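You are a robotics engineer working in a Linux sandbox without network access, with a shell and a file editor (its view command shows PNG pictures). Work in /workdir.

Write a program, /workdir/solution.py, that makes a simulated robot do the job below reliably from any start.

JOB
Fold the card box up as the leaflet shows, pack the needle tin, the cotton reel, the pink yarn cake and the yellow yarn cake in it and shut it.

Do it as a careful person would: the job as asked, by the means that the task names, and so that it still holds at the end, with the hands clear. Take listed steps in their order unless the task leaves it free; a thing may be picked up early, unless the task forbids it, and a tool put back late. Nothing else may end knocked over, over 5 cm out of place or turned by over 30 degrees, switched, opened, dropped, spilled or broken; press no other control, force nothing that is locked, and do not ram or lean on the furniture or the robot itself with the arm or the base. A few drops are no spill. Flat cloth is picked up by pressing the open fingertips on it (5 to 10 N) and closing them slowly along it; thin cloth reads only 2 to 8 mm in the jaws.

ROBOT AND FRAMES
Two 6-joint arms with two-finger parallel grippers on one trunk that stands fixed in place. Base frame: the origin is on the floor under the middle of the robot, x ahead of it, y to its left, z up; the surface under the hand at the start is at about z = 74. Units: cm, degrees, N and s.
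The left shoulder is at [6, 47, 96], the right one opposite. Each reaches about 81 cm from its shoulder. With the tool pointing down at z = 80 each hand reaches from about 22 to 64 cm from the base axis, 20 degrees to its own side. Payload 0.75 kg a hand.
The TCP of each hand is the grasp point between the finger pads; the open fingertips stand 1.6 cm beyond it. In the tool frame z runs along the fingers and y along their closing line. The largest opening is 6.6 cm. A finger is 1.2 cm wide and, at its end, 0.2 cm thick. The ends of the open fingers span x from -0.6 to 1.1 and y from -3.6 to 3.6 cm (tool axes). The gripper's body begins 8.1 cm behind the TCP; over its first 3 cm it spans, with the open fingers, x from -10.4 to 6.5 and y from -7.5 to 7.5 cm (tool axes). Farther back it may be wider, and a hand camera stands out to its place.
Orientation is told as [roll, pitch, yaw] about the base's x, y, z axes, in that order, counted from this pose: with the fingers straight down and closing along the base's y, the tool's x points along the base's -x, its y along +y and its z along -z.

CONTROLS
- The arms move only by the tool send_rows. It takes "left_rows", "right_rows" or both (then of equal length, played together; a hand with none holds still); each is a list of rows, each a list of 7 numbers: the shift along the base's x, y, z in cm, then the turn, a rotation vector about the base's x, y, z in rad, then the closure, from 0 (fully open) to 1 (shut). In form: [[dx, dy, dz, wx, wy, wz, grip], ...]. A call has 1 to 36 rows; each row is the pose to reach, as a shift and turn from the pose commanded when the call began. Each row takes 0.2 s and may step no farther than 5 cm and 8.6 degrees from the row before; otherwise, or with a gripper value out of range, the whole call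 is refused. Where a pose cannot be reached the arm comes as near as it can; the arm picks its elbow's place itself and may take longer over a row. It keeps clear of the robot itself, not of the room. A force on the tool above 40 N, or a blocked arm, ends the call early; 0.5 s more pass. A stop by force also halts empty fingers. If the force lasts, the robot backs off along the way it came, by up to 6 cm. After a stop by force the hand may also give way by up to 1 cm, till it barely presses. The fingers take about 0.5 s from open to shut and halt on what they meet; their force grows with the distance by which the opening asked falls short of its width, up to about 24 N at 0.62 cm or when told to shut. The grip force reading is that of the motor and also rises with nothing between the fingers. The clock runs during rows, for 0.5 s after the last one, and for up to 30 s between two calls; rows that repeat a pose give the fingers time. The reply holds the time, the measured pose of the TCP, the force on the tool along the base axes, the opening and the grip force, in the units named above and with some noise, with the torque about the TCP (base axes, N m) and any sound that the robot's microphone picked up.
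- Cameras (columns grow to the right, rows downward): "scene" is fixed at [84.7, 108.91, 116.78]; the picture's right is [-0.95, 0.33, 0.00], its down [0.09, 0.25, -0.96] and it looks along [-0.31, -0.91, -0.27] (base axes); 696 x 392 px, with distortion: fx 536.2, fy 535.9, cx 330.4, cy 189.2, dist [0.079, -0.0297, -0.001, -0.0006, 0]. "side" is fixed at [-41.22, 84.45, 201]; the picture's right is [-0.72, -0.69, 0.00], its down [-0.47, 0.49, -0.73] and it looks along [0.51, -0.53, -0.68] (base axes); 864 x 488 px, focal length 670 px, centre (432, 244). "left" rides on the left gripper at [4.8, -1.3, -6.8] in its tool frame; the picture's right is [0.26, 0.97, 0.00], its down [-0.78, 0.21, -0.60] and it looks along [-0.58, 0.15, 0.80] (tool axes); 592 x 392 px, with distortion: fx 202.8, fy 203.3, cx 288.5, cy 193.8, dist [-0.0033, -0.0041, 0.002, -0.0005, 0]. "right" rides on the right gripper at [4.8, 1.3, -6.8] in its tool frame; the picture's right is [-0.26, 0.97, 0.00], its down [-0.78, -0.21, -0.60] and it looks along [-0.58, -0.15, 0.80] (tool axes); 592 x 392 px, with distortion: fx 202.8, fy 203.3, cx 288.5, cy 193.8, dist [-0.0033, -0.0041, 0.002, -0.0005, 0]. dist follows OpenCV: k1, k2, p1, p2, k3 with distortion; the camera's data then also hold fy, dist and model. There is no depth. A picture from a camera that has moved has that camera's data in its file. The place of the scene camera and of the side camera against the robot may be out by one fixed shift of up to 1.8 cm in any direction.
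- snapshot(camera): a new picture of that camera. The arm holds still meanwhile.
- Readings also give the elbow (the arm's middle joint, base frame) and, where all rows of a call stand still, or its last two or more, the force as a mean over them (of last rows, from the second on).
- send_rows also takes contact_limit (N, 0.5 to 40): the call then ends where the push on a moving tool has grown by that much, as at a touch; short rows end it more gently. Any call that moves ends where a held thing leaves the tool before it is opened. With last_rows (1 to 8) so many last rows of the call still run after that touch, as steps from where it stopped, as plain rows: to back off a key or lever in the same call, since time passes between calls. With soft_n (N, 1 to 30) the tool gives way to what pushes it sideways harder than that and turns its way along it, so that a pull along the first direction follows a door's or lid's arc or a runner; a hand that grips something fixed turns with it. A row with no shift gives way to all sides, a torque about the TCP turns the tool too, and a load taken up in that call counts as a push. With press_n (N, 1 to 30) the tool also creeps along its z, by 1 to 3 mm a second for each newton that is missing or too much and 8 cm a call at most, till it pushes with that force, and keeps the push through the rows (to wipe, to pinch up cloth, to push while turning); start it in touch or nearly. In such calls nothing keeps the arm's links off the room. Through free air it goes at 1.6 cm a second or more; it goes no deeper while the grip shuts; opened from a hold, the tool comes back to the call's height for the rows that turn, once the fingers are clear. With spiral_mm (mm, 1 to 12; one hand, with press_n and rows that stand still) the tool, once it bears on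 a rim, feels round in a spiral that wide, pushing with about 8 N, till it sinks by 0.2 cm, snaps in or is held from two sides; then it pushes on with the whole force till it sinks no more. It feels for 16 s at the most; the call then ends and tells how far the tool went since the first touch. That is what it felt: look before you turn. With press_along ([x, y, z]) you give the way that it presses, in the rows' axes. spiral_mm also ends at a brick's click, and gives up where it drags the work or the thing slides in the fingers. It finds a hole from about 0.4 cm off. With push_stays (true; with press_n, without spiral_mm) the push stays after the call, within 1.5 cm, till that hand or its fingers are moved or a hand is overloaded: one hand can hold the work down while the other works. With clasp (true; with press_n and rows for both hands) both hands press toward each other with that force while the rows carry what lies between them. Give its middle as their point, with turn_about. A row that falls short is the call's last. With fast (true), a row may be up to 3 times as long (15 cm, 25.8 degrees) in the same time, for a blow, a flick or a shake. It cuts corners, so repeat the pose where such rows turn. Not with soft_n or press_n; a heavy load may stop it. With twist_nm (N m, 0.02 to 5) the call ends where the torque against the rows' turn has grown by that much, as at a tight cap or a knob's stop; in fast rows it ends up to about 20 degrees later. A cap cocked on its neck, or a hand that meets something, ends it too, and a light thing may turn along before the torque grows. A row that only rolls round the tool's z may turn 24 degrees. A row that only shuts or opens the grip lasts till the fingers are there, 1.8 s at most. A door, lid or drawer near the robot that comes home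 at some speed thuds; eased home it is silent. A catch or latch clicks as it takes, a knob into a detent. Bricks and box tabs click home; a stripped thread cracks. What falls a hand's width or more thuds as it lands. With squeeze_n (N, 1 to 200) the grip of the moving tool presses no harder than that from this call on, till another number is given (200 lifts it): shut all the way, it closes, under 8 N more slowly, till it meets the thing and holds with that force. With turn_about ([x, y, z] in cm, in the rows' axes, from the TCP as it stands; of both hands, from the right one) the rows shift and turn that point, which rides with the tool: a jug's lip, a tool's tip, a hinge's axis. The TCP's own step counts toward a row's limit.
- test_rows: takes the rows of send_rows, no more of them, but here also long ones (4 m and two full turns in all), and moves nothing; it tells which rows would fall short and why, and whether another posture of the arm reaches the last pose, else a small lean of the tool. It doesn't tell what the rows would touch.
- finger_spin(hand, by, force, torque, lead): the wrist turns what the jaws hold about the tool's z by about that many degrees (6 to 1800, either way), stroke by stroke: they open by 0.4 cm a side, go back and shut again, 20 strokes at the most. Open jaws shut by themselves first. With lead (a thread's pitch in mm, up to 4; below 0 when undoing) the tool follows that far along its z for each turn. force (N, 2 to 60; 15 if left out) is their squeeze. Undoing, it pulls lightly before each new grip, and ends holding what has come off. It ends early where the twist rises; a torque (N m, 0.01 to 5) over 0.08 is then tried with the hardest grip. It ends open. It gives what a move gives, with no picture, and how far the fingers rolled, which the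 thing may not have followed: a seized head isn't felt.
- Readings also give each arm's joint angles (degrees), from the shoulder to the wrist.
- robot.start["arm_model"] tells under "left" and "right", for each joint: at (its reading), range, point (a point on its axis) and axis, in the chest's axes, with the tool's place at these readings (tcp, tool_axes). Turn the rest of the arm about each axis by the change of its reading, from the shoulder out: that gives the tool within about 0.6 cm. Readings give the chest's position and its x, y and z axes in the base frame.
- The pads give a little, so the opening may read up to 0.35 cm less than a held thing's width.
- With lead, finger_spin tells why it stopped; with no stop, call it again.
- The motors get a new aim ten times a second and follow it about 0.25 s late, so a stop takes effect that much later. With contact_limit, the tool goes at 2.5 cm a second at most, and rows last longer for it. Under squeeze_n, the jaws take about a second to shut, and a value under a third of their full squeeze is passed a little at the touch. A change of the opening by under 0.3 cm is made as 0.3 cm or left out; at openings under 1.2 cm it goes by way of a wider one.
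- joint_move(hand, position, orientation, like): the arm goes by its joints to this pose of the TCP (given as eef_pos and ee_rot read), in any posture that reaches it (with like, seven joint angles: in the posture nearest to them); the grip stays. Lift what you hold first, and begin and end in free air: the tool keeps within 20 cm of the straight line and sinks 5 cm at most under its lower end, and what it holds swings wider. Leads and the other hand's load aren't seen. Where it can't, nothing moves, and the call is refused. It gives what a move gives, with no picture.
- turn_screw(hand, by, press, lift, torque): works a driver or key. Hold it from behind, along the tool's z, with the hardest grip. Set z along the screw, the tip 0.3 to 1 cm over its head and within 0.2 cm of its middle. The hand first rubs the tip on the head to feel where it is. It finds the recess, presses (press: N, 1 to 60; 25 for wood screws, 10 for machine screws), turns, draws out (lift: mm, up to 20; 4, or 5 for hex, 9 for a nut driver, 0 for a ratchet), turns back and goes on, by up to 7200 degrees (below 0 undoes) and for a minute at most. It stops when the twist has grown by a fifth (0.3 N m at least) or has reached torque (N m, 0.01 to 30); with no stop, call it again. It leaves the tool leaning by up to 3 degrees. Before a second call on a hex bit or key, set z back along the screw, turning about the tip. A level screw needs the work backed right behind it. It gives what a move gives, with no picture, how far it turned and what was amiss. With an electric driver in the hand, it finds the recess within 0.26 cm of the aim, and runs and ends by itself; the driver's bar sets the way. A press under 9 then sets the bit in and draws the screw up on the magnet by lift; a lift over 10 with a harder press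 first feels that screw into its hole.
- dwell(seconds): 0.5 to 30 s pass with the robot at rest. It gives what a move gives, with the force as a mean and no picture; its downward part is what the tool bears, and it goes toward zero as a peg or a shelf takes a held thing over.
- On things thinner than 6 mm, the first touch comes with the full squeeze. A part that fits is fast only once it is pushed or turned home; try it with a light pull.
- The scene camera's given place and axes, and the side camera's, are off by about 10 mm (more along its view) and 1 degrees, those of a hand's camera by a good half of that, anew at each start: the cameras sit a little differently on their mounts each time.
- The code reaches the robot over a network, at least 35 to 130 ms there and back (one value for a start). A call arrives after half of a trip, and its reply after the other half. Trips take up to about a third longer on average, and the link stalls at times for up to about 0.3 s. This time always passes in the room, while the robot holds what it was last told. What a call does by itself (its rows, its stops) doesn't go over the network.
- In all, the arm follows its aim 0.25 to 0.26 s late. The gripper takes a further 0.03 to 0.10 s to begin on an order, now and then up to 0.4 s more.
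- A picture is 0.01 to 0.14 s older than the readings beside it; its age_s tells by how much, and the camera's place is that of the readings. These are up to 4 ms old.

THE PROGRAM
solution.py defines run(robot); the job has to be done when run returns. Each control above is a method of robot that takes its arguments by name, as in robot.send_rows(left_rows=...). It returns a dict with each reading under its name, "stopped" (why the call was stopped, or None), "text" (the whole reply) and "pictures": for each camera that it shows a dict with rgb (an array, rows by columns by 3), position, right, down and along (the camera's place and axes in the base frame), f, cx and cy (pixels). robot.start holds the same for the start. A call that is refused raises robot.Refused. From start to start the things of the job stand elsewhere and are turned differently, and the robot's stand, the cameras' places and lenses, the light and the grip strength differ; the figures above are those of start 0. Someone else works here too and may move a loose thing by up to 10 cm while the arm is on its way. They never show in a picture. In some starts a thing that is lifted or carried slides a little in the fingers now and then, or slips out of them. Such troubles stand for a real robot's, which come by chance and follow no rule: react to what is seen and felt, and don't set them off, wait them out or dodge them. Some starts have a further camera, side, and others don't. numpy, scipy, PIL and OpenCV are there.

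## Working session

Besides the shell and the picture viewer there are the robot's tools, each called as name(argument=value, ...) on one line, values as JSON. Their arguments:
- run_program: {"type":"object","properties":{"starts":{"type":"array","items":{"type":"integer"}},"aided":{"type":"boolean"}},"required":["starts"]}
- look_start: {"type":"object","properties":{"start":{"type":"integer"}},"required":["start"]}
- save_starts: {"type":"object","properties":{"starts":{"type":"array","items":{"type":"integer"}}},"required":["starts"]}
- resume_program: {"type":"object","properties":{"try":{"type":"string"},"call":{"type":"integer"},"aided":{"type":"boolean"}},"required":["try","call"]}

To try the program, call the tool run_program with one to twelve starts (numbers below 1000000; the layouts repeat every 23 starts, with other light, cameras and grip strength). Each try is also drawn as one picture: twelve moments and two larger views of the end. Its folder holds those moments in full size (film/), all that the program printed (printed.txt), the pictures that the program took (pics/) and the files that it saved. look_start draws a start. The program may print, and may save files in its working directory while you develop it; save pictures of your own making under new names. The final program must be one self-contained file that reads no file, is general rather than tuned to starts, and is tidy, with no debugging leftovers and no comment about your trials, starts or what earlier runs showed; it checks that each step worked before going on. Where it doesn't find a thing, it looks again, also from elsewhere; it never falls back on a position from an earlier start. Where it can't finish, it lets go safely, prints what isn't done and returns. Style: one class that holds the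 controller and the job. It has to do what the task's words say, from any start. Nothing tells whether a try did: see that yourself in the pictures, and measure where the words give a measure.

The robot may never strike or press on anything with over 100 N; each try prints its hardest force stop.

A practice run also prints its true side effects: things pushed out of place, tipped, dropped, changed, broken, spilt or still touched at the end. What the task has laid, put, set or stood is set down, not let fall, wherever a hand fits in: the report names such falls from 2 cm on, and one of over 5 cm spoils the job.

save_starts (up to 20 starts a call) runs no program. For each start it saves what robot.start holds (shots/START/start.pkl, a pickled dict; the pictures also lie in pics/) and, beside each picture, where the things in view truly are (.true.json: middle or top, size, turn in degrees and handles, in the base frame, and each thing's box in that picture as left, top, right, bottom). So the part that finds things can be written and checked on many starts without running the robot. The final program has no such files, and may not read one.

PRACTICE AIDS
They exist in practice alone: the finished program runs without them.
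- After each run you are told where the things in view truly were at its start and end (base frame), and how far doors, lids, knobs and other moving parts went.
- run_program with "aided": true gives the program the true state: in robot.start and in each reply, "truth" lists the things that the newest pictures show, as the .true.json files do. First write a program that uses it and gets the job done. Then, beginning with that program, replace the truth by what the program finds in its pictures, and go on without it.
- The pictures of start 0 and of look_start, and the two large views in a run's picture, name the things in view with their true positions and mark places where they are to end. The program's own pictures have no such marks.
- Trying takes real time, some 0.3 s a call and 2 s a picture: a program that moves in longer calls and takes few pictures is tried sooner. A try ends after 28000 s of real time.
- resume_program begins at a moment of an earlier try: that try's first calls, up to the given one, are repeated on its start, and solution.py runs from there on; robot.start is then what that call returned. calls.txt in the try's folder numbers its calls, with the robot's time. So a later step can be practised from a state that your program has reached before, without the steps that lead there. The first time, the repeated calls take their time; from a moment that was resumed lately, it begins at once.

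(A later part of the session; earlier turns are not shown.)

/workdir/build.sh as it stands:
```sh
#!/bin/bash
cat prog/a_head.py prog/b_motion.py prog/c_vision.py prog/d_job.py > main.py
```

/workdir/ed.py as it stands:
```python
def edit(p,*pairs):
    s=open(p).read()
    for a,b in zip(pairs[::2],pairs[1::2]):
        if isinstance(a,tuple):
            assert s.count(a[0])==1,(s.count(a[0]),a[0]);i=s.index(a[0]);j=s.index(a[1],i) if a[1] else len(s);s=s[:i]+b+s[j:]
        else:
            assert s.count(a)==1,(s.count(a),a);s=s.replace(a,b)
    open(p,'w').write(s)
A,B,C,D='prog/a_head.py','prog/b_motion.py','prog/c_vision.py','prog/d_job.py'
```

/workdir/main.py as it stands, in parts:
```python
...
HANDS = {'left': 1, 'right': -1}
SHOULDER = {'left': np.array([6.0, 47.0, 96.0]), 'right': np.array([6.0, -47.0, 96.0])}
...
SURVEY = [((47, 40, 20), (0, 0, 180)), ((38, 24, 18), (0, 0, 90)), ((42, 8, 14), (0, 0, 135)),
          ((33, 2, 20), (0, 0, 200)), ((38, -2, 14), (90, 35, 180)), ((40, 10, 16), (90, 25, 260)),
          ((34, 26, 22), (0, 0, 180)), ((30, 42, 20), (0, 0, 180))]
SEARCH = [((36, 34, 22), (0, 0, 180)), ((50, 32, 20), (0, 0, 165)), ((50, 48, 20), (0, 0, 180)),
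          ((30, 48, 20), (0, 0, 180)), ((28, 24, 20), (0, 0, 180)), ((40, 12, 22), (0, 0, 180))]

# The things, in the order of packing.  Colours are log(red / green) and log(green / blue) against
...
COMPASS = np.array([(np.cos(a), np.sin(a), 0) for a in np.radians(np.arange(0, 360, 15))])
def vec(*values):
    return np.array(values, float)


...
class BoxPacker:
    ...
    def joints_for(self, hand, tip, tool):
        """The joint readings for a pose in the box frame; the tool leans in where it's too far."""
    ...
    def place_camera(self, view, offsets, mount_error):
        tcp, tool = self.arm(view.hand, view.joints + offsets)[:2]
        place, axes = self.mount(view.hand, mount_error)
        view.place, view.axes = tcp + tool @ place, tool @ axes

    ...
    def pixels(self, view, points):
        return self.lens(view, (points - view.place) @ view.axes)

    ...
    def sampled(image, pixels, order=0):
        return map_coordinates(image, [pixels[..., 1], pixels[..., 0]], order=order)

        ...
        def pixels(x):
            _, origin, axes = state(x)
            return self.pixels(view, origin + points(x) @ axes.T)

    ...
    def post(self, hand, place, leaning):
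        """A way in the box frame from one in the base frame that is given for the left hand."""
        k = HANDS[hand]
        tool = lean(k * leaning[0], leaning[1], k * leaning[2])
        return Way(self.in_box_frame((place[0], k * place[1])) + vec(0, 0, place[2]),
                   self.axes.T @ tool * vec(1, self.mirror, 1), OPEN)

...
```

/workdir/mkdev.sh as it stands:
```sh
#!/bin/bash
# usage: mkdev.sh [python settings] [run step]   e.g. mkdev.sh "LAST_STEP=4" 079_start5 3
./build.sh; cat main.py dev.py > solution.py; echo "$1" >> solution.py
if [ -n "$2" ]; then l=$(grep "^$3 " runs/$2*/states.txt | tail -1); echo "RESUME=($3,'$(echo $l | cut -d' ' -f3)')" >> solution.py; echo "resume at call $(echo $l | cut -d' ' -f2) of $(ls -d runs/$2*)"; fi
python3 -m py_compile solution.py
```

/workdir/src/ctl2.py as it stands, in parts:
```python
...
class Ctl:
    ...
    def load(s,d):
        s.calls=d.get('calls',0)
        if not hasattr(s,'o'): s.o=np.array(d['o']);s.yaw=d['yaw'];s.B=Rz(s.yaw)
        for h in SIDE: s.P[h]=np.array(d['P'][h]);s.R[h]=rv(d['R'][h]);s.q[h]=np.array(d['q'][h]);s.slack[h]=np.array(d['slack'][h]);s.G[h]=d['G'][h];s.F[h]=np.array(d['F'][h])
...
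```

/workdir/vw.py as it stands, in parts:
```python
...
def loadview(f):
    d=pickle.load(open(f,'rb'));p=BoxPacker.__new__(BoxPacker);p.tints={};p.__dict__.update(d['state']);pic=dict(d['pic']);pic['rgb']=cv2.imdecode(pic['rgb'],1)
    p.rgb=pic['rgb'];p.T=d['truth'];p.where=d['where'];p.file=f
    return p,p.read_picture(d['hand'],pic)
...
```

View /workdir/v/m.png

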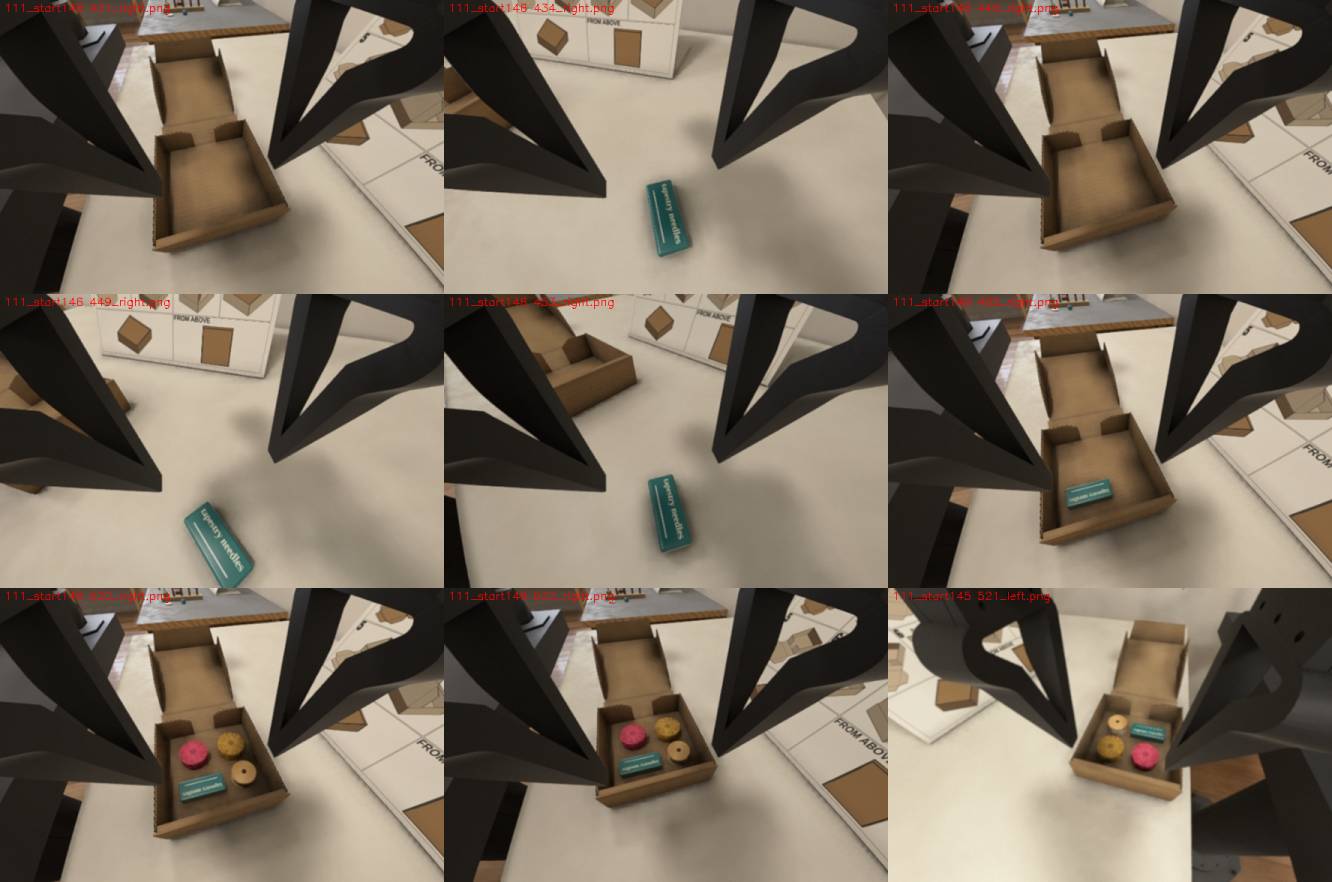

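```bash
cd /workdir; cat > cover.py <<'E'
import sys,json
from vw import *
import main
im=cv2.imread('runs/111_start146/pics/434_right.png')
fing={'right':cv2.dilate((im.mean(2)<75).astype(np.uint8),np.ones((9,9)))}
fing['left']=fing['right'][:,::-1].copy()
p,v=loadview('runs/106_start112/view006.pkl')
p.origin,p.axes,p.mirror=vec(0,0,74),np.eye(3),1
for h in HANDS: p.offsets[h]=np.zeros(6);p.mounts[h]=np.zeros(6)
xs,ys=np.arange(14,70),np.arange(-65,66)
G=np.stack(np.meshgrid(xs,ys,[76.],indexing='ij'),-1)[:,:,0]
def seen_way(hand,way,rad=3.2,far=48):
    v.hand=hand;v.joints=p.joints_for(hand,way.tip,way.tool);p.place_camera(v,np.zeros(6),np.zeros(6))
    pts=G[:,:,None]+np.r_[rad*COMPASS[::2],[[0,0,0]]]
    px=p.pixels(v,pts)
    ok=(px[...,0]>6)&(px[...,0]<586)&(px[...,1]>6)&(px[...,1]<386)&((pts-v.place)@v.axes[:,2]>1)
    ok&=p.sampled(fing[hand],px)==0
    d=G-v.place
    return ok.all(2)&(np.linalg.norm(d,axis=2)<far)
def seen(hand,post,**k): return seen_way(hand,p.post(hand,*post),**k)
def cover(posts,**k): return sum(seen(h,q,**k).astype(int) for h in HANDS for q in posts)
def show(c):
    print('    '+''.join(f'{y:<5d}' for y in ys[::-1][::10]))
    for i in range(len(xs)-1,-1,-2): print(f'{xs[i]:3d} '+''.join('.123456789'[min(n,9)] for n in c[i,::-1][::2]))
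if __name__=='__main__':
    show(cover(SEARCH));show(cover(SURVEY))
    for q in SEARCH+SURVEY: print(q,p.joints_for('left',*p.post('left',*q)[:2]).round())
E
python3 cover.py; python3 - <<'E'
import json,glob
for s in range(23):
    t={}
    for f in glob.glob(f'/workdir/shots/{s}/pics/*.true.json')+glob.glob(f'/workdir/shots/{s}/*.true.json'):
        d=json.load(open(f))
        for x in (d if isinstance(d,list) else d.get('things',d.get('truth',[]))): t[x['name']]=x
    print(s,[(n[:4],[round(a) for a in t[n]['centre'][:2]]) for n in ('card box','needle tin','cotton reel','pink yarn cake','yellow yarn cake') if n in t])
E
```

```text
    65   55   45   35   25   15   5    -5   -15  -25  -35  -45  -55  -65  
 69 ..1111111111222222333322111111112111111112223333222222111111111...
 67 1.111111122212222333332111111111111111111233333322221222211111..11
 65 11111123333322222333332111111111.111111111233332222113333332111111
 63 11222233333322332244432221111111.111111112244433233222333332322211
 61 2222333333322243233442222222111...11122222224433234322322223322222
 59 2222332322223432222432232221111...11112223323322223433222222322222
 57 222232223323343222223332222111.....1112222333322223433233222322221
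 55 222232223334442223332332222111.....1112222332333322343332222322221
 53 332332222334543333322332221111.....1111222222233333454332222333321
 51 23333222223453333333223211..2111211121.112212233333344322222333311
 49 12333222223443332222224332111111.111111133422222223344233222333211
 47 1133322223352.11121222333222221..112122233322212111134333222332111
 45 11122211122311221111122211111322.124211112221112221113222112221111
 43 211121111223111222322222112223322233222212222232221112222111112222
 41 211121112232111122322222111223322233222111322232211112311122211112
 39 111122112222111122333332111112212222111112422232211112222211211111
 37 1111211122221111222233311111.21....1..1111333321211112222211212111
 35 11223111222211112233333.......11221.......233332311112222122322211
 33 22233222222322223232222......12222211......22222322223332222333322
 31 22333222223433233221...1111111122221111111....12333334222222333322
 29 22333222222333331......111111111..11111111......113332222222333322
 27 22333222111211111......11111..........1111......111111111122333321
 25 12333211111111111......1........................111111111112233211
 23 111221111111111111.............................1111111111111111111
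 21 1...1111111111111................................11111111111.....1
 19 ......1111111........................................111111.......
 17 .......111..............................................1.........
 15 ..................................................................
    65   55   45   35   25   15   5    -5   -15  -25  -35  -45  -55  -65  
 69 .....1111111111111211222123222245442233222322121111111111111......
 67 .....111111111112333334433244443444544323444343322111111111.......
 65 ......11122223332334444444344444544543444444433332333222211.......
 63 .....11222233333344354544433444554354334445554443333333222111.....
 61 ...111122233333433335654433334556565333444555434343333322111111...
 59 ..1111112233333233345664433333654665333344465543333333222111111...
 57 ..111111221222323335566443333456567443334455555333322112211111....
 55 ...11111211122223245556534443456676444443455445433222111211111....
 53 ...1111121112222235544564443455776654444464545534332211121111...11
 51 111.11112111133423466744544346677775444434456653342211112111211111
 49 111112222111122334466765443355575775433345665554442121112222111111
 47 111112222111123333444765523335556765443245545443222221112221111111
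 45 111111222111122332211335553334544433333455342213332221112221111111
 43 111111122111222211212223434334345333234454211222121222112211112211
 41 112221122211221211222232234432444443234423322111121221.12222222211
 39 112222222...122211111232115544554543446412322122133211111212222211
 37 112111121111112211221234334455776685545434422112122221111211111211
 35 .1111112111112221.1.12333433355666754343333221..122221111211111221
 33 122221221111123322122343222323756676333232211222233221111222222221
 31 12222222111112332222222..11222434434342111133211133221111222222221
 29 122222221111123322212211111332224433422111112212233231111222222211
 27 112222221111133211112221111222233332322111112211112221111222222111
 25 111222222111.1111111122111122323222123211112221111111.112222211111
 23 111112221.....11111112211111311222211211111221111111.....122111111
 21 1111..........1111111221111.111222211111111221111111..........1111
 19 1.............111111122211.111122221111.112221111111.............1
 17 ..............11111112221..111122221111..12221111.................
 15 ..................111121...1111222211111..121.....................
((36, 34, 22), (0, 0, 180)) [ 23.  -3. 110.  -0.  73.  23.]
((50, 32, 20), (0, 0, 165)) [19. 23. 77. -0. 79.  4.]
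((50, 48, 20), (0, 0, 180)) [-1. 19. 85. -0. 77. -1.]
((30, 48, 20), (0, 0, 180)) [ -2. -18. 129.  -0.  69.  -2.]
((28, 24, 20), (0, 0, 180)) [ 46.  -4. 115.  -0.  69.  46.]
((40, 12, 22), (0, 0, 180)) [46. 28. 67. -0. 86. 46.]
((47, 40, 20), (0, 0, 180)) [10. 14. 92. -0. 74. 10.]
((38, 24, 18), (0, 0, 90)) [ 36.  11. 100.  -0.  69. -54.]
((42, 8, 14), (0, 0, 135)) [47. 40. 60. -0. 80.  2.]
((33, 2, 20), (0, 0, 200)) [59. 36. 56. -0. 88. 79.]
((38, -2, 14), (90, 35, 180)) [49. 33. 81. 33. 44. 29.]
((40, 10, 16), (90, 25, 260)) [ 39.  21.  93.  25.  52. 106.]
((34, 26, 22), (0, 0, 180)) [ 37.   1. 105.  -0.  74.  37.]
((30, 42, 20), (0, 0, 180)) [ 12. -17. 128.  -0.  69.  12.]
0 [('card', [44, -12]), ('need', [61, -35]), ('cott', [46, -46]), ('pink', [65, 21]), ('yell', [65, 31])]
1 [('card', [37, -12]), ('need', [63, -45]), ('cott', [30, -53]), ('pink', [29, 36]), ('yell', [49, 31])]
2 [('card', [34, -10]), ('need', [42, -38]), ('cott', [43, -31]), ('pink', [25, 36]), ('yell', [59, 35])]
3 [('card', [35, -10]), ('need', [54, -44]), ('cott', [24, -45]), ('pink', [62, 30]), ('yell', [33, 36])]
4 [('card', [47, -14]), ('need', [46, -46]), ('cott', [29, -47]), ('pink', [39, 31]), ('yell', [64, 23])]
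5 [('card', [39, -5]), ('need', [43, -33]), ('cott', [59, -24]), ('pink', [40, 35]), ('yell', [54, 32])]
6 [('card', [44, -10]), ('need', [59, -46]), ('cott', [24, -21]), ('pink', [38, 37]), ('yell', [57, 37])]
7 [('card', [45, 0]), ('need', [41, -40]), ('cott', [62, -49]), ('pink', [56, 38]), ('yell', [36, 40])]
8 [('card', [37, -7]), ('need', [38, -38]), ('cott', [27, -43]), ('pink', [35, 34]), ('yell', [40, 48])]
9 [('card', [34, -6]), ('need', [36, -35]), ('cott', [58, -22]), ('pink', [43, 34]), ('yell', [42, 56])]
10 [('card', [40, -5]), ('need', [34, -44]), ('cott', [31, -26]), ('pink', [32, 38]), ('yell', [48, 39])]
11 [('card', [34, 4]), ('need', [36, -35]), ('cott', [37, -21]), ('pink', [29, 50]), ('yell', [48, 32])]
12 [('card', [42, -1]), ('need', [43, -35]), ('cott', [51, -46]), ('pink', [49, 34]), ('yell', [65, 24])]
13 [('card', [48, -7]), ('need', [55, -49]), ('cott', [46, -50]), ('pink', [52, 33]), ('yell', [41, 46])]
14 [('card', [43, -5]), ('need', [59, -45]), ('cott', [49, -44]), ('pink', [38, 33]), ('yell', [50, 27])]
15 [('card', [42, -13]), ('need', [46, -49]), ('cott', [60, -27]), ('pink', [36, 38]), ('yell', [59, 33])]
16 [('card', [34, -8]), ('need', [31, -47]), ('cott', [52, -47]), ('pink', [38, 38]), ('yell', [56, 29])]
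17 [('card', [43, -11]), ('need', [47, -40]), ('cott', [73, -43]), ('pink', [68, 30]), ('yell', [52, 33])]
18 [('card', [34, -6]), ('need', [43, -38]), ('cott', [58, -34]), ('pink', [54, 37]), ('yell', [28, 37])]
19 [('card', [48, -6]), ('need', [36, -37]), ('cott', [44, -55]), ('pink', [36, 34]), ('yell', [44, 31])]
20 [('card', [45, -6]), ('need', [38, -53]), ('cott', [34, -27]), ('pink', [41, 30]), ('yell', [54, 30])]
21 [('card', [32, -5]), ('need', [48, -36]), ('cott', [33, -36]), ('pink', [40, 50]), ('yell', [36, 33])]
22 [('card', [38, -4]), ('need', [52, -32]), ('cott', [25, -33]), ('pink', [54, 34]), ('yell', [46, 42])]
```

```bash
cd /workdir; cat > cover2.py <<'E'
from cover import *
region=(G[...,0]>=19)&(np.abs(G[...,1])<=60)&~((G[...,0]>55)&(np.abs(G[...,1])<16))
cands={}
for x in range(28,51,2):
  for y in range(8,51,2):
    for cam in (90,135,180,225):
        q=((x,y,22),(0,0,cam))
        w=vec(x,y,74+22+21.6)-SHOULDER['left']
        if np.linalg.norm(w)>55: continue
        if x>44 and y<30: continue
        J=p.joints_for('left',*p.post('left',*q)[:2])
        if abs(J[5])>130: continue
        a=seen('left',q); cands[q]=a.astype(int)+a[:,::-1]
def score(c): return ((c>=1)*3+(c>=2))[region].sum()
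for keep in (SEARCH,SEARCH[:1]+SEARCH[2:4],[]):
    posts=list(keep);c=cover(posts) if posts else 0*G[...,0].astype(int)
    while len(posts)<9:
        q=max(cands,key=lambda q:score(c+cands[q]));posts.append(q);c=c+cands[q]
        print(len(posts),q,(c[region]==0).sum(),(c[region]==1).sum())
    show(c)
E
python3 cover2.py
```

```text
7 ((28, 8, 22), (0, 0, 90)) 289 1624
8 ((28, 8, 22), (0, 0, 180)) 101 1132
9 ((34, 40, 22), (0, 0, 225)) 57 746
    65   55   45   35   25   15   5    -5   -15  -25  -35  -45  -55  -65  
 69 ..1111111111222222333322111111112111111112223333222222111111111...
 67 1.111111122212222333332111111111111111111233333322221222211111..11
 65 11111233333322222333332111222211.111222211233332222113333333211111
 63 112233433333223322445322222222221222222222244533233222333333432211
 61 223344433332224323345222344433333343344443224533234322322224433322
 59 233344342222343222254334444333333343334445434432223433222233433332
 57 333343333323343222235544444333232233334444545532223433233233433332
 55 333343334334442223454544444333222223334444544554322343332333433332
 53 443443333334543333444444443333222223333444433454333454332333444432
 51 344443333234533334444344332243334333432334423444433344322333444422
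 49 234443333334433323332354543333321223333355533233323344234333444322
 47 2244433334352.1123232345644444311224344456533223221134334333443222
 45 22233322233311232221124444333543.136433345441113332113233223332222
 43 322232222223111333322234345545532245445544432232332112222222223333
 41 322232222232122233322334344555532245455443533232322222311133322223
 39 222233212222112232333443343334522235333344533232222212222212322222
 37 222232212222111232223553333324322223223333555321222112222212323222
 35 112232212223221122334452322111232231111223454432311123322123422211
 33 222332332224333343323343322223332232322223343322433334432233333322
 31 223332233235443443322234433333344443333334332223444445322332333322
 29 223332233334444421112223333333332233333333222211224443333332333322
 27 223332232233222221112223322211222222112223222211222222232232333321
 25 12333222223332222111222321111112..21111112222211222223332223233211
 23 111232222233222222112222211222211112222112222212222222332222221111
 21 1..1222222232222211122222111111....1111112222211122222322222111..1
 19 .1111122222121111111211111..111....111..1111121111111212222111111.
 17 11111112221...1111..111.....111....111.....111..1111...12111111111
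 15 1111111111..................111....111..................1111111111
4 ((28, 10, 22), (0, 0, 180)) 1177 2933
5 ((28, 30, 22), (0, 0, 90)) 498 2819
6 ((32, 30, 22), (0, 0, 135)) 298 1680
7 ((46, 32, 22), (0, 0, 225)) 70 1331
8 ((28, 50, 22), (0, 0, 90)) 26 867
9 ((36, 26, 22), (0, 0, 180)) 21 481
    65   55   45   35   25   15   5    -5   -15  -25  -35  -45  -55  -65  
 69 ..112222222221112222221222..............22212222221122222222221...
 67 ..112222233322222222222222..............2233222222222333322222....
 65 ...22345544542233332333221..............12243323333225544554321...
 63 ..22445555664344333344333................33454333444346655544322..
 61 112344566565454333334433322111112211111223335433334454654554433211
 59 122345455545454333335545322211112211112224546533334454545444533221
 57 12335444554355533336655322222211221122222245576333455534544454332.
 55 223454445553543334576543222222211112222222445775433445354444544321
 53 333554444554454445666542222222221122222222245676544554354444555422
 51 234554444454434444565332222222221122222222233575444444344444555422
 49 112454444444434433344332222222221122222222233453334444234444554111
 47 112443333434211222223422222222332333222222224323122123234333443111
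 45 111444333334121212232332222224544545422222233232212123333334443111
 43 212353333324212323321242223444533345444322242132323213323333344322
 41 212244444333223332321144334554434444455433441132233323412355532212
 39 112244344444335422333236543334334443433346632332224534444443432211
 37 122243333455445432334467433322222222223334864432234545554333432221
 35 122232223345443312333345433211222222112334643332213345543322322221
 33 232332233345455532322243322222322223222223342222235555443332333332
 31 233333333345445433332323322222344443222223323233334545443333433332
 29 223443333445445422223322212222344443222212223322224544444333444322
 27 223443332334222222233333211111244442111112333332222222333233444321
 25 123333222222232222233334311111222222111113433332222232222223333311
 23 111221222333212233333433322111122221111223334333332212333222122111
 21 1..111122222211113332223211221122221122112322233311112222221111..1
 19 ....1112221211111223111121111222222221111211113221111121222111....
 17 .....1122211.1111111..111.11111233211111.111..1111111.1122211.....
 15 .......111.......111........111....111........111.......111.......
1 ((32, 24, 22), (0, 0, 180)) 3466 2204
2 ((30, 44, 22), (0, 0, 90)) 1740 3518
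3 ((34, 30, 22), (0, 0, 135)) 1062 2708
4 ((34, 32, 22), (0, 0, 90)) 586 2102
5 ((46, 34, 22), (0, 0, 225)) 260 1636
6 ((28, 50, 22), (0, 0, 90)) 136 1056
7 ((32, 36, 22), (0, 0, 90)) 70 760
8 ((46, 30, 22), (0, 0, 180)) 32 546
9 ((28, 8, 22), (0, 0, 180)) 14 384
    65   55   45   35   25   15   5    -5   -15  -25  -35  -45  -55  -65  
 69 ...1111112212333222221211................1121222223332122111111...
 67 ...1111122343333333233211................1123323333333432211111...
 65 ..1112233244444334434433211............1123344344334444423322111..
 63 .11122344346445444434333222............22233343444454464344322111.
 61 .1122344454565544433433223321112222111233223343344455654544432211.
 59 111234444546654444354343332222122221222233343453444456645444432111
 57 112334444555564333354433332222222222222233334453333465555444433211
 55 112334444553453333344333332222234432222233333443333354355444433211
 53 223334444453353343345333322234433334432223333543343353354444433322
 51 223444544443543333334333333454444444454333333433333345344445444322
 49 111444555544433332433445435555444444555534544334233334445555444111
 47 111333445534442333324555565555334433555565555423333244435544333111
 45 111333344544443443234567654444421124444456765432344344445443333111
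 43 111123344445443344234465555443321123344555564432443344544443321111
 41 111122244445542233333346554334432234433455643333332245544442221111
 39 111233233454443232223336443222444444222344633322232344454332332111
 37 .1123333342333233222244643333344444433333464422223323332433333211.
 35 ...222222223353222222346755433454454334557643222222353322222222...
 33 ..11112222233343332224477555443433434455577442223334333222221111..
 31 ..11222222233333333345677555333444433355577654333333333222222211..
 29 ..22222222333334444565575444333444433344457556544443333322222222..
 27 .1222222223333446554455552332234444322332555544556443333222222221.
 25 .1122222234444545443344453322223223222233544433445454444322222211.
 23 ..11223333553133433233344233211222211233244333233433135533332211..
 21 ..111123332321223332223342221221..122122243322233322123233321111..
 19 ...111122221212222232111112211111111112211111232222212122221111...
 17 ....111222211.122311..111...111....111...111..113221.112222111....
 15 .......111.111.11211..........................11211.111.111.......
```

```bash
cd /workdir; cat > cover3.py <<'E'
from cover import *
region=(G[...,0]>=19)&(np.abs(G[...,1])<=60)&~((G[...,0]>55)&(np.abs(G[...,1])<16))
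cands={}
for x in range(30,51,2):
  for y in range(10,51,2):
    for cam in (90,135,180,225):
        q=((x,y,22),(0,0,cam))
        w=vec(x,y,74+22+21.6)-SHOULDER['left']
        if np.linalg.norm(w)>55: continue
        if x>44 and y<30: continue
        J=p.joints_for('left',*p.post('left',*q)[:2])
        if abs(J[5])>130: continue
        a=seen('left',q); cands[q]=a.astype(int)+a[:,::-1]
def score(c): return ((c>=1)*6+(c>=2))[region].sum()
base=cover(SEARCH)
import random
best=None
for trial in range(12):
    posts=random.sample(list(cands),4)
    for it in range(4):
        for i in range(4):
            c=base+sum(cands[q] for j,q in enumerate(posts) if j!=i)
            posts[i]=max(cands,key=lambda q:score(c+cands[q]))
    c=base+sum(cands[q] for q in posts)
    print(sorted(posts),(c[region]==0).sum(),(c[region]==1).sum())
    if best is None or score(c)>score(best): best=c
show(best)
E
python3 cover3.py
```

```text
[((30, 14, 22), (0, 0, 90)), ((34, 18, 22), (0, 0, 135)), ((42, 12, 22), (0, 0, 225)), ((46, 34, 22), (0, 0, 225))] 5 726
[((30, 30, 22), (0, 0, 90)), ((32, 30, 22), (0, 0, 135)), ((42, 12, 22), (0, 0, 225)), ((44, 34, 22), (0, 0, 225))] 11 681
[((30, 28, 22), (0, 0, 90)), ((34, 32, 22), (0, 0, 135)), ((42, 12, 22), (0, 0, 225)), ((46, 34, 22), (0, 0, 225))] 17 644
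[((30, 10, 22), (0, 0, 180)), ((30, 20, 22), (0, 0, 90)), ((36, 10, 22), (0, 0, 225)), ((48, 38, 22), (0, 0, 225))] 33 610
[((30, 28, 22), (0, 0, 90)), ((34, 32, 22), (0, 0, 135)), ((42, 12, 22), (0, 0, 225)), ((46, 34, 22), (0, 0, 225))] 17 644
[((30, 10, 22), (0, 0, 180)), ((30, 20, 22), (0, 0, 90)), ((36, 10, 22), (0, 0, 225)), ((48, 38, 22), (0, 0, 225))] 33 610
[((30, 28, 22), (0, 0, 90)), ((34, 32, 22), (0, 0, 135)), ((42, 12, 22), (0, 0, 225)), ((46, 34, 22), (0, 0, 225))] 17 644
[((30, 28, 22), (0, 0, 90)), ((34, 32, 22), (0, 0, 135)), ((42, 12, 22), (0, 0, 225)), ((46, 34, 22), (0, 0, 225))] 17 644
[((30, 28, 22), (0, 0, 90)), ((34, 32, 22), (0, 0, 135)), ((42, 12, 22), (0, 0, 225)), ((46, 34, 22), (0, 0, 225))] 17 644
[((30, 14, 22), (0, 0, 90)), ((34, 18, 22), (0, 0, 135)), ((42, 12, 22), (0, 0, 225)), ((46, 34, 22), (0, 0, 225))] 5 726
[((30, 28, 22), (0, 0, 90)), ((34, 32, 22), (0, 0, 135)), ((42, 12, 22), (0, 0, 225)), ((46, 34, 22), (0, 0, 225))] 17 644
[((30, 28, 22), (0, 0, 90)), ((34, 32, 22), (0, 0, 135)), ((42, 12, 22), (0, 0, 225)), ((46, 34, 22), (0, 0, 225))] 17 644
    65   55   45   35   25   15   5    -5   -15  -25  -35  -45  -55  -65  
 69 ..1122222221222233444333211111122121111113333444332222122222221...
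 67 1.1222222332122445544432211111222222111113444445444212233222221.11
 65 111222344444224445556742211111221222111112357654444313444443222111
 63 113333444444235544667754311111222322111113478755455432444443433311
 61 233344455443246545568654333211112221122333458855456542433444433332
 59 233345454433665444467554333211122231113334456744445656334444533332
 57 333354445534665444467664333222.12211223333566764445656345444543332
 55 333454445556774445676654333222212213223333555776544576554444544332
 53 443554444556765555666554432223221123322334444676555676554444555432
 51 344554444466655566675453221133332133421223334576665565554444555422
 49 234554444456655545564454432333441244333244534465545566455444555322
 47 113554444557423334564344433345423435443344433456333356555444554111
 45 111333223434224434443333222336543447533223332345543324334323332111
 43 211232222444223444443333224445534445444423333353443323344222223222
 41 211122223354223343434333333444434444344333433443333323532233311112
 39 111122123344323333444554332223324433222234644343323324443321211111
 37 111121112344332122223444222213222222112222644321211234443211212111
 35 112231112334332222333441211111234431111112344332312234433122322211
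 33 222332233334343232323331222112344442211222133322322344443332333322
 31 223332333345443332321212332222244442222233112123333445333333333322
 29 223343333334443311112212332222232232222233112211213343333333443322
 27 224443332223221221122224322211122221112223322221222122222233444421
 25 134443222222222232233323311111122221111113223332332222222223344321
 23 122332222222322223221222111111122221111111222123322223222222222221
 21 1.11222222222222222211121111111222211111112111222222222222221111.1
 19 ..111122222211111222111.111111112211111111.111222111112222211111..
 17 ...11112221..1111222111...11111111111111...1112221111..12111111...
 15 ....1111111...11112221......111....111......12221111...1111111....
```

```bash
cd /workdir; python3 - <<'E'
from ed import *
edit(A, """SEARCH = [((36, 34, 22), (0, 0, 180)), ((50, 32, 20), (0, 0, 165)), ((50, 48, 20), (0, 0, 180)),
          ((30, 48, 20), (0, 0, 180)), ((28, 24, 20), (0, 0, 180)), ((40, 12, 22), (0, 0, 180))]
""", """SEARCH = [((36, 34, 22), (0, 0, 180)), ((50, 32, 20), (0, 0, 165)), ((46, 34, 22), (0, 0, 225)),
          ((50, 48, 20), (0, 0, 180)), ((30, 48, 20), (0, 0, 180)), ((28, 24, 20), (0, 0, 180)),
          ((30, 14, 22), (0, 0, 90)), ((34, 18, 22), (0, 0, 135)), ((40, 12, 22), (0, 0, 180)),
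          ((42, 12, 22), (0, 0, 225))]
""")
E
./mkdev.sh "MAX_MISHAPS=4;LAST_STEP=3"; python3 cover.py | tail -18
```

```text
((36, 34, 22), (0, 0, 180)) [ 23.  -3. 110.  -0.  73.  23.]
((50, 32, 20), (0, 0, 165)) [19. 23. 77. -0. 79.  4.]
((46, 34, 22), (0, 0, 225)) [18. 14. 88. -0. 78. 63.]
((50, 48, 20), (0, 0, 180)) [-1. 19. 85. -0. 77. -1.]
((30, 48, 20), (0, 0, 180)) [ -2. -18. 129.  -0.  69.  -2.]
((28, 24, 20), (0, 0, 180)) [ 46.  -4. 115.  -0.  69.  46.]
((30, 14, 22), (0, 0, 90)) [ 54.  12.  91.  -0.  77. -36.]
((34, 18, 22), (0, 0, 135)) [46. 11. 92. -0. 77.  1.]
((40, 12, 22), (0, 0, 180)) [46. 28. 67. -0. 86. 46.]
((42, 12, 22), (0, 0, 225)) [44. 30. 62. -0. 87. 89.]
((47, 40, 20), (0, 0, 180)) [10. 14. 92. -0. 74. 10.]
((38, 24, 18), (0, 0, 90)) [ 36.  11. 100.  -0.  69. -54.]
((42, 8, 14), (0, 0, 135)) [47. 40. 60. -0. 80.  2.]
((33, 2, 20), (0, 0, 200)) [59. 36. 56. -0. 88. 79.]
((38, -2, 14), (90, 35, 180)) [49. 33. 81. 33. 44. 29.]
((40, 10, 16), (90, 25, 260)) [ 39.  21.  93.  25.  52. 106.]
((34, 26, 22), (0, 0, 180)) [ 37.   1. 105.  -0.  74.  37.]
((30, 42, 20), (0, 0, 180)) [ 12. -17. 128.  -0.  69.  12.]
```

run_program(starts=[144], aided=true)

```text
start 144: the program ran to its end; ended at 209 s after 102 calls; force stops 0; side effects: none; picture: runs/112_start144/film.png
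truly, at the start (base frame, cm): card box middle [44.0, -10.1, 74.1], turned 171.0 degrees; needle tin middle [58.7, -46.3, 74.9], turned -111.0 degrees; card box inside top [44.0, -10.2, 74.3], turned 171.0 degrees; cotton reel middle [24.2, -21.4, 75.1], turned 126.0 degrees; pink yarn cake middle [38.4, 36.7, 75.2], turned 55.0 degrees; yellow yarn cake middle [57.1, 36.7, 75.2], turned -28.0 degrees; card box right side middle [33.3, -8.4, 74.1], turned to -0.0 degrees (shut 90.0, open 0.0); card box right back ear middle [31.6, -19.5, 74.1], turned to 0.0 degrees (shut 90.0, open 0.0); card box right front ear middle [35.1, 2.7, 74.1], turned to -0.0 degrees (shut 90.0, open 0.0); card box back wall middle [42.2, -21.2, 74.1], turned to -0.0 degrees (shut 90.0, open 0.0); card box inner wall middle [46.7, 7.0, 74.1], turned to -0.0 degrees (shut 90.0, open 0.0); card box wall top middle [46.2, 4.1, 74.1], turned to -0.0 degrees (shut 90.0, open 0.0); card box right lid wing middle [30.8, -30.7, 74.1], turned to 0.0 degrees (shut 90.0, open 0.0); card box front wall middle [45.8, 1.1, 74.1], turned to -0.0 degrees (shut 90.0, open 0.0); card box lid middle [40.5, -31.9, 74.1], turned to 0.0 degrees (shut 90.0, open 0.0); card box left side middle [54.7, -11.7, 74.1], turned to -0.0 degrees (shut 90.0, open 0.0)
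truly, at the end (base frame, cm): card box middle [37.2, 0.4, 74.1], turned -177.0 degrees; needle tin middle [58.7, -46.3, 74.9], turned -111.0 degrees; card box inside top [37.2, 0.2, 74.3], turned -177.0 degrees; cotton reel middle [30.0, -47.7, 75.1], turned 126.0 degrees; pink yarn cake middle [38.4, 36.7, 75.2], turned 55.0 degrees; yellow yarn cake middle [57.1, 36.7, 75.2], turned -28.0 degrees; card box left front ear middle [45.5, 12.0, 76.8], turned to -14.7 degrees (shut 90.0, open 0.0); card box wall top middle [36.4, 14.7, 74.2], turned to 0.0 degrees (shut 90.0, open 0.0); card box front wall middle [36.6, 11.7, 74.2], turned to 0.0 degrees (shut 90.0, open 0.0); card box inner wall middle [36.2, 17.6, 74.2], turned to 0.0 degrees (shut 90.0, open 0.0); card box left side middle [45.4, 0.8, 76.8], turned to 88.5 degrees (shut 90.0, open 0.0); card box lid flap middle [39.0, -32.0, 74.2], turned to 0.0 degrees (shut 90.0, open 0.0); card box lid middle [38.4, -21.7, 74.2], turned to -0.0 degrees (shut 90.0, open 0.0); card box left lid wing middle [48.2, -21.5, 74.2], turned to 0.3 degrees (shut 90.0, open 0.0); card box right lid wing middle [28.7, -22.6, 74.2], turned to 0.3 degrees (shut 90.0, open 0.0); card box right front ear middle [25.8, 11.0, 74.2], turned to 0.0 degrees (shut 90.0, open 0.0)
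truly, parts that move: card box right side turns from 90 (shut) to 0 (open) degrees: -0 at the start, -0 to 0.2 on the way, 0.2 at the end; card box right back ear turns from 90 (shut) to 0 (open) degrees: 0 at the start, 0 to 0 on the way, 0 at the end; card box right front ear turns from 90 (shut) to 0 (open) degrees: -0 at the start, -0 to -0 on the way, 0 at the end; card box back wall turns from 90 (shut) to 0 (open) degrees: -0 at the start, -0 to -0 on the way, 0 at the end; card box inner wall turns from 90 (shut) to 0 (open) degrees: -0 at the start, -0 to -0 on the way, 0 at the end; card box wall top turns from 90 (shut) to 0 (open) degrees: -0 at the start, -0 to -0 on the way, 0 at the end; card box right lid wing turns from 90 (shut) to 0 (open) degrees: 0 at the start, 0 to 0.3 on the way, 0.3 at the end; card box front wall turns from 90 (shut) to 0 (open) degrees: -0 at the start, -0 to 0.1 on the way, 0 at the end
enough
t=209 side+1=88.5 front ear+1=-14.7 back ear+1=-17.6
```

```bash
cd /workdir; grep -v "^\[[0-9]* [0-9]*s\] travel" runs/112_start144/log.txt | sed -n 1,70p | cut -c1-230
```

```text
[0 0s] STEP 0 find the blank
[38 61s] CAL 0.21 fits [('l', 153), ('r', 220), ('l', 33), ('l', 249), ('l', 170), ('l', 132), ('l', 190), ('l', 103), ('l', 66), ('l', 40), ('r', 113), ('r', 176), ('r', 129), ('r', 203), ('r', 111), ('r', 202), ('r', 218), ('r',
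[38 61s] CAL 0.20 fits [('l', 153), ('r', 220), ('l', 33), ('l', 249), ('l', 170), ('l', 132), ('l', 190), ('l', 103), ('l', 67), ('l', 41), ('r', 113), ('r', 175), ('r', 129), ('r', 203), ('r', 111), ('r', 202), ('r', 218), ('r',
[38 61s] CAL 0.20 fits [('l', 152), ('r', 220), ('l', 33), ('l', 249), ('l', 170), ('l', 132), ('l', 189), ('l', 103), ('l', 66), ('l', 41), ('r', 113), ('r', 175), ('r', 129), ('r', 203), ('r', 111), ('r', 202), ('r', 218), ('r',
[38 61s] BLANK True -1 box [ 44.04 -10.01  73.86] err [0.04 0.09] yaw 171.0 err -0.0 {'left': array([-0.66, -0.05, -0.16,  1.53,  0.66, -1.  ]), 'right': array([-0.92, -0.15,  0.27,  2.27, -0.29, -3.29])} {'left': array([ 0.59, -0
[38 61s] DONE 0 find the blank box [ 44.04 -10.01  73.86] err [0.04 0.09] yaw 171.0 err -0.0 
[38 61s] STEP 1 find the things
[38 61s] THING needle tin [(array([ 58.7, -46. ,  66.2]), np.float64(1.29))] ([58.7, -46.3, 74.9], -111.0)
[38 61s] THING needle tin [(array([ 58.7, -46.4,  69.8]), np.float64(0.86)), (array([ 58.3, -46.2,  69.3]), np.float64(1.04))] ([58.7, -46.3, 74.9], -111.0)
[38 61s] THING needle tin [(array([ 58.5, -46.6,  64.9]), np.float64(1.34))] ([58.7, -46.3, 74.9], -111.0)
[38 61s] THING needle tin [(array([ 58.7, -46.3,  68.6]), np.float64(1.06))] ([58.7, -46.3, 74.9], -111.0)
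[38 61s] THING cotton reel [(array([ 24.3, -21.3,  75.8]), np.float64(0.42))] ([24.2, -21.4, 75.1], 126.0)
[38 61s] THING cotton reel [(array([ 24.3, -21. ,  74.7]), np.float64(0.79))] ([24.2, -21.4, 75.1], 126.0)
[38 61s] THING cotton reel [(array([ 24.3, -21.3, 131.7]), np.float64(0.35))] ([24.2, -21.4, 75.1], 126.0)
[38 61s] THING cotton reel [(array([ 24.3, -21.3,  88.8]), np.float64(0.44)), (array([ 24.3, -21.1,  14.6]), np.float64(0.6))] ([24.2, -21.4, 75.1], 126.0)
[38 61s] THING pink yarn cake [(array([38.3, 36.8, 68.9]), np.float64(0.56))] ([38.4, 36.7, 75.2], 55.0)
[38 61s] THING pink yarn cake [(array([38.4, 36.9, 90.9]), np.float64(0.5))] ([38.4, 36.7, 75.2], 55.0)
[38 61s] THING pink yarn cake [(array([38.4, 36.8, 77.3]), np.float64(0.59))] ([38.4, 36.7, 75.2], 55.0)
[38 61s] THING pink yarn cake [(array([ 38.4,  36.7, 157.5]), np.float64(0.52))] ([38.4, 36.7, 75.2], 55.0)
[38 61s] THING pink yarn cake [(array([38.5, 36.9, 83. ]), np.float64(1.58))] ([38.4, 36.7, 75.2], 55.0)
[38 61s] THING pink yarn cake [(array([38.4, 36.8, 52.6]), np.float64(0.97))] ([38.4, 36.7, 75.2], 55.0)
[38 61s] THING yellow yarn cake [(array([ 57.1,  36.7, 168.1]), np.float64(0.57))] ([57.1, 36.7, 75.2], -28.0)
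[38 61s] THING yellow yarn cake [(array([57.3, 36.8, 15.3]), np.float64(0.52))] ([57.1, 36.7, 75.2], -28.0)
[38 61s] THING yellow yarn cake [(array([ 57.3,  37. , -34.9]), np.float64(1.29))] ([57.1, 36.7, 75.2], -28.0)
[38 61s] THING yellow yarn cake [(array([57.2, 36.9, 44.1]), np.float64(0.66))] ([57.1, 36.7, 75.2], -28.0)
[38 61s] THING yellow yarn cake [(array([57.2, 36.8, 28.6]), np.float64(0.89))] ([57.1, 36.7, 75.2], -28.0)
[38 61s] THING yellow yarn cake [(array([ 57.2,  36.7, 166. ]), np.float64(0.94))] ([57.1, 36.7, 75.2], -28.0)
[38 61s] DONE 1 find the things box [ 44.04 -10.01  73.86] err [0.04 0.09] yaw 171.0 err -0.0 
[38 61s] STEP 2 clear the work area
[41 73s] THING cotton reel [(array([ 24.2, -21.3,  47.7]), np.float64(0.34)), (array([ 24.2, -21.3,  55.6]), np.float64(0.4))] ([24.2, -21.4, 75.1], 126.0)
[43 75s] pick_up:1378<put_aside:909  R[-18.   14.2   4. ] d[-0.1 -0.1  0.1] F[ 0. -1.  4.] o6.61    
[44 76s] pick_up:1379<put_aside:909  R[-17.8  14.4   0.9] d[-0.1  0.1  0.1] F[-0. -2.  3.] o6.61    
[45 80s] pick_up:1380<put_aside:909  R[-17.8  14.6   0.7] d[-0.1  0.2 -0.1] F[-0. -1.  2.] o3.67    
[46 84s] carry:1389<put_aside:910  R[-7.9 39.8  4.6] d[0.  0.  0.1] F[-5.  1.  2.] o3.67    
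[47 85s] carry:1390<put_aside:910  R[-8.  39.9  0.9] d[-0.1  0.2  0. ] F[ 1. -0.  4.] o3.67    
[48 87s] carry:1396<put_aside:910  R[-8.  39.9  0.9] d[-0.1  0.2  0. ] F[ 2. -1. -1.] o5.08    
[49 89s] carry:1397<put_aside:910  R[-7.9 39.9  8.9] d[ 0.   0.1 -0. ] F[-1. -1. -7.] o5.08    
[51 94s] DONE 2 clear the work area box [ 44.04 -10.01  73.86] err [0.04 0.09] yaw 171.0 err -0.0 
[51 94s] STEP 3 fold up the far side
[53 96s] LOOK ok=True share 0.98 n=124 sig [0.03 0.14 0.13] box [44.25 -9.35 73.86] err [0.25 0.75] yaw 170.9 err -0.1 side+1 -2±1.0/-0.0
[55 102s] press:388<drag_blank:944  R[-0.3 18.2  0.3] d[-0.3  0.2 -0.2] F[-2.  3.  4.] o0.0    
[57 108s] press:388<drag_blank:944  L[-0.1 -4.2  0.6] d[-0.1 -0.2  0.1] F[ -9. -10.   8.] o0.0 R[-0.2 18.2  0.4] d[-0.2  0.2 -0.1] F[-1.  1.  6.] o0.0    
[58 113s] drag_blank:950<bring_box:929  L[-10.3 -15.9   0.6] d[0.1 0.1 0.2] F[ 6.  8. -7.] o0.0 R[-6.   5.5  0.6] d[-0.1 -0.   0.1] F[-6.  9.  3.] o0.0    
[59 115s] drag_blank:951<bring_box:929  L[-10.4 -15.8   8.4] d[ 0.   0.2 -0. ] F[-1. -0. -6.] o0.0 R[-6.   5.7  8.4] d[-0.1  0.1 -0. ] F[-1.  0. -5.] o0.0    
[65 125s] LOOK ok=True share 0.98 n=165 sig [0.03 0.02 0.09] box [37.92  1.75 73.86] err [0.12 0.15] yaw -179.1 err -0.1 side+1 -1±1.3/0.1
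[68 133s] press:388<fold_flank:1005  L[10.9 -6.4  9.3] d[-0.   0.1  0.1] F[-12. -12.   1.] o6.54 R[-4.5 -5.2  0.7] d[-0.2 -0.2  0.2] F[ 1. -4. 13.] o0.0    
[69 136s] lift:994<fold_flank:1007  L[10.7 -6.4  0.3] d[-0.   0.1  0.1] F[8. 9. 7.] o6.51 R[-4.5 -5.2  0.7] d[-0.2 -0.2  0.2] F[ 1. -4. 14.] o0.0    
[70 138s] lift:996<fold_flank:1007  L[ 9.8 -6.1  1.2] d[-0.1  0.4  0.9] F[28. 10. -6.] o6.61 R[-4.6 -5.1  0.7] d[-0.3 -0.1  0.2] F[-7.  2. 18.] o0.0 side+1=8.5   
[71 141s] lift:998<fold_flank:1007  L[ 8.8 -6.   3.9] d[-0.4  0.5  0.8] F[24.  7. -2.] o6.61 R[-4.7 -5.1  0.7] d[-0.4 -0.1  0.2] F[-7.  2. 18.] o0.0 side+1=38.9   
[72 142s] fold_flank:1008<act:1049  L[11.2 -6.7  3.4] d[ 0.2 -0.2  0.2] F[-15. -14.   2.] o6.54 R[-4.7 -5.1  0.7] d[-0.4 -0.1  0.2] F[-4.  5. 19.] o0.0 side+1=14.7   
[73 144s] lift:994<fold_flank:1011  L[10.7 -6.5  0.3] d[ 0.1 -0.   0.1] F[4. 3. 6.] o6.54 R[-4.7 -5.1  0.6] d[-0.4 -0.1  0.1] F[-2.  4. 19.] o0.0    
[74 146s] lift:996<fold_flank:1011  L[ 9.4 -6.   1. ] d[-0.5  0.5  0.7] F[21. 11. -4.] o6.61 R[-4.7 -5.1  0.6] d[-0.4 -0.1  0.1] F[-5.  4. 20.] o0.0 side+1=20.8   
[75 149s] lift:998<fold_flank:1011  L[ 7.  -5.7  3.7] d[-0.9  0.8  0.2] F[20. 11. -3.] o6.61 R[-4.7 -5.1  0.7] d[-0.4 -0.1  0.2] F[-6.  2. 19.] o0.0 side+1=61.4   
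[76 151s] fold_flank:1017<act:1049  L[ 7.9 -5.9  3.8] d[-0.6  0.6  0.1] F[13. 10. -7.] o2.62 R[-4.7 -5.2  0.7] d[-0.4 -0.2  0.2] F[-4.  5. 18.] o0.0 side+1=74.7   
[77 155s] fold_flank:1021<act:1049  L[ 4.2 -7.5  3.9] d[-0.2  0.5  0.4] F[12.  8. -3.] o2.62 R[-4.7 -5.2  0.6] d[-0.4 -0.2  0.1] F[-4.  4. 17.] o0.0 side+1=124.9   
[78 156s] wait:361<fold_flank:1030  L[ 4.2 -7.6  3.9] d[-0.2  0.4  0.3] F[12.  7. -4.] o2.62 R[-4.7 -5.2  0.7] d[-0.4 -0.2  0.2] F[-3.  3. 17.] o0.0    
[79 159s] fold_flank:1031<act:1049  L[ 8.7 -6.7  8.3] d[ 0.2 -0.2  0.1] F[-0. -1. -6.] o2.55 R[-4.7 -5.2  0.7] d[-0.4 -0.2  0.2] F[-3.  3. 17.] o0.0 side+1=68.0   
[84 167s] LOOK ok=True share 0.98 n=158 sig [0.03 0.02 0.09] box [37.58  1.16 73.86] err [0.08 0.06] yaw -177.5 err 0.5 side+1 68±0.6/67.9
[87 174s] press:388<fold_flank:1005  L[ 9.6 -6.4  9.3] d[0.2 0.1 0.1] F[-11. -13.   0.] o6.61 R[-4.5 -5.1  0.7] d[-0.2 -0.1  0.2] F[-1.  1. 16.] o0.0    
[88 176s] fold_flank:1016<act:1049  L[ 9.5 -6.4  2.9] d[0.  0.1 0.2] F[3. 2. 4.] o6.61 R[-4.5 -5.1  0.7] d[-0.2 -0.1  0.2] F[-2.  0. 16.] o0.0    
[89 177s] fold_flank:1017<act:1049  L[ 7.6 -5.8  3.7] d[-0.9  0.7 -0. ] F[10.  9. -6.] o2.55 R[-4.5 -5.1  0.7] d[-0.2 -0.1  0.2] F[-1.  1. 17.] o0.0 side+1=81.6   
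[90 181s] fold_flank:1021<act:1049  L[ 3.8 -7.5  3.2] d[0.4 0.5 0.7] F[8. 3. 8.] o2.59 R[-4.5 -5.1  0.7] d[-0.2 -0.1  0.2] F[-2. -0. 16.] o0.0 side+1=138.1 front ear+1=-6.4 back ear+1=-6.4   
[91 182s] fold_flank:1029<act:1049  L[ 3.8 -7.4  3. ] d[0.7 0.6 1.3] F[ 5.  0. 12.] o2.55 R[-4.5 -5.1  0.7] d[-0.2 -0.1  0.2] F[-1.  0. 15.] o0.0 side+1=141.7 front ear+1=-14.3 back ear+1=-14.3   
[92 184s] fold_flank:1029<act:1049  L[ 3.8 -7.4  2.7] d[0.9 0.6 1.5] F[ 3.  1. 16.] o2.55 R[-4.5 -5.1  0.7] d[-0.2 -0.1  0.2] F[-1. -0. 16.] o0.0 side+1=144.4 front ear+1=-21.2 back ear+1=-21.1   
[93 186s] fold_flank:1029<act:1049  L[ 4.1 -7.4  2.4] d[1.2 0.6 1.7] F[ 4.  2. 16.] o2.59 R[-4.5 -5.1  0.7] d[-0.2 -0.1  0.2] F[-2.  1. 16.] o0.0 side+1=145.7 front ear+1=-25.6 back ear+1=-25.6   
[94 187s] fold_flank:1029<act:1049  L[ 4.1 -7.3  2.4] d[1.2 0.7 1.9] F[ 2.  0. 18.] o2.55 R[-4.4 -5.1  0.7] d[-0.1 -0.1  0.2] F[-0. -0. 15.] o0.0 side+1=146.8 front ear+1=-27.9 back ear+1=-27.9   
[95 188s] fold_flank:1029<act:1049  L[ 4.1 -7.3  2.4] d[1.2 0.7 1.9] F[ 3.  0. 18.] o2.55 R[-4.4 -5.1  0.7] d[-0.1 -0.1  0.2] F[-1.  1. 15.] o0.0    
[96 198s] wait:361<fold_flank:1030  L[ 4.  -7.4  2.2] d[1.2 0.6 1.7] F[ 1.  0. 17.] o2.55 R[-4.4 -5.1  0.7] d[-0.1 -0.1  0.2] F[-0.  1. 16.] o0.0 side+1=149.2 front ear+1=-37.4 back ear+1=-37.4   
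[97 201s] fold_flank:1031<act:1049  L[ 8.5 -6.4  8.4] d[0.  0.1 0.1] F[-1.  0. -6.] o2.52 R[-4.4 -5.1  0.7] d[-0.1 -0.1  0.2] F[-0.  1. 16.] o0.0 side+1=88.6 front ear+1=-14.7 back ear+1=-17.6   
[102 209s] LOOK ok=True share 0.95 n=164 sig [0.03 0.02 0.09] box [37.25  0.48 73.86] err [0.05 0.08] yaw -176.8 err 0.2 side+1 89±0.5/88.5
```

```bash
cd /workdir; sed -n 36,48p runs/111_start144/calls.txt; ./mkdev.sh "MAX_MISHAPS=4;LAST_STEP=2;FRESH=True" 112_start144 2
```

```text
36 59.7 s send_rows
37 59.8 s snapshot
38 60.9 s send_rows
39 70.7 s test_rows
40 73.6 s send_rows
41 73.7 s snapshot
42 73.9 s test_rows
43 75.6 s send_rows
44 76.8 s send_rows
45 82.7 s send_rows
46 84.1 s send_rows
47 85.0 s send_rows
48 86.6 s send_rows
resume at call 38 of runs/112_start144
```

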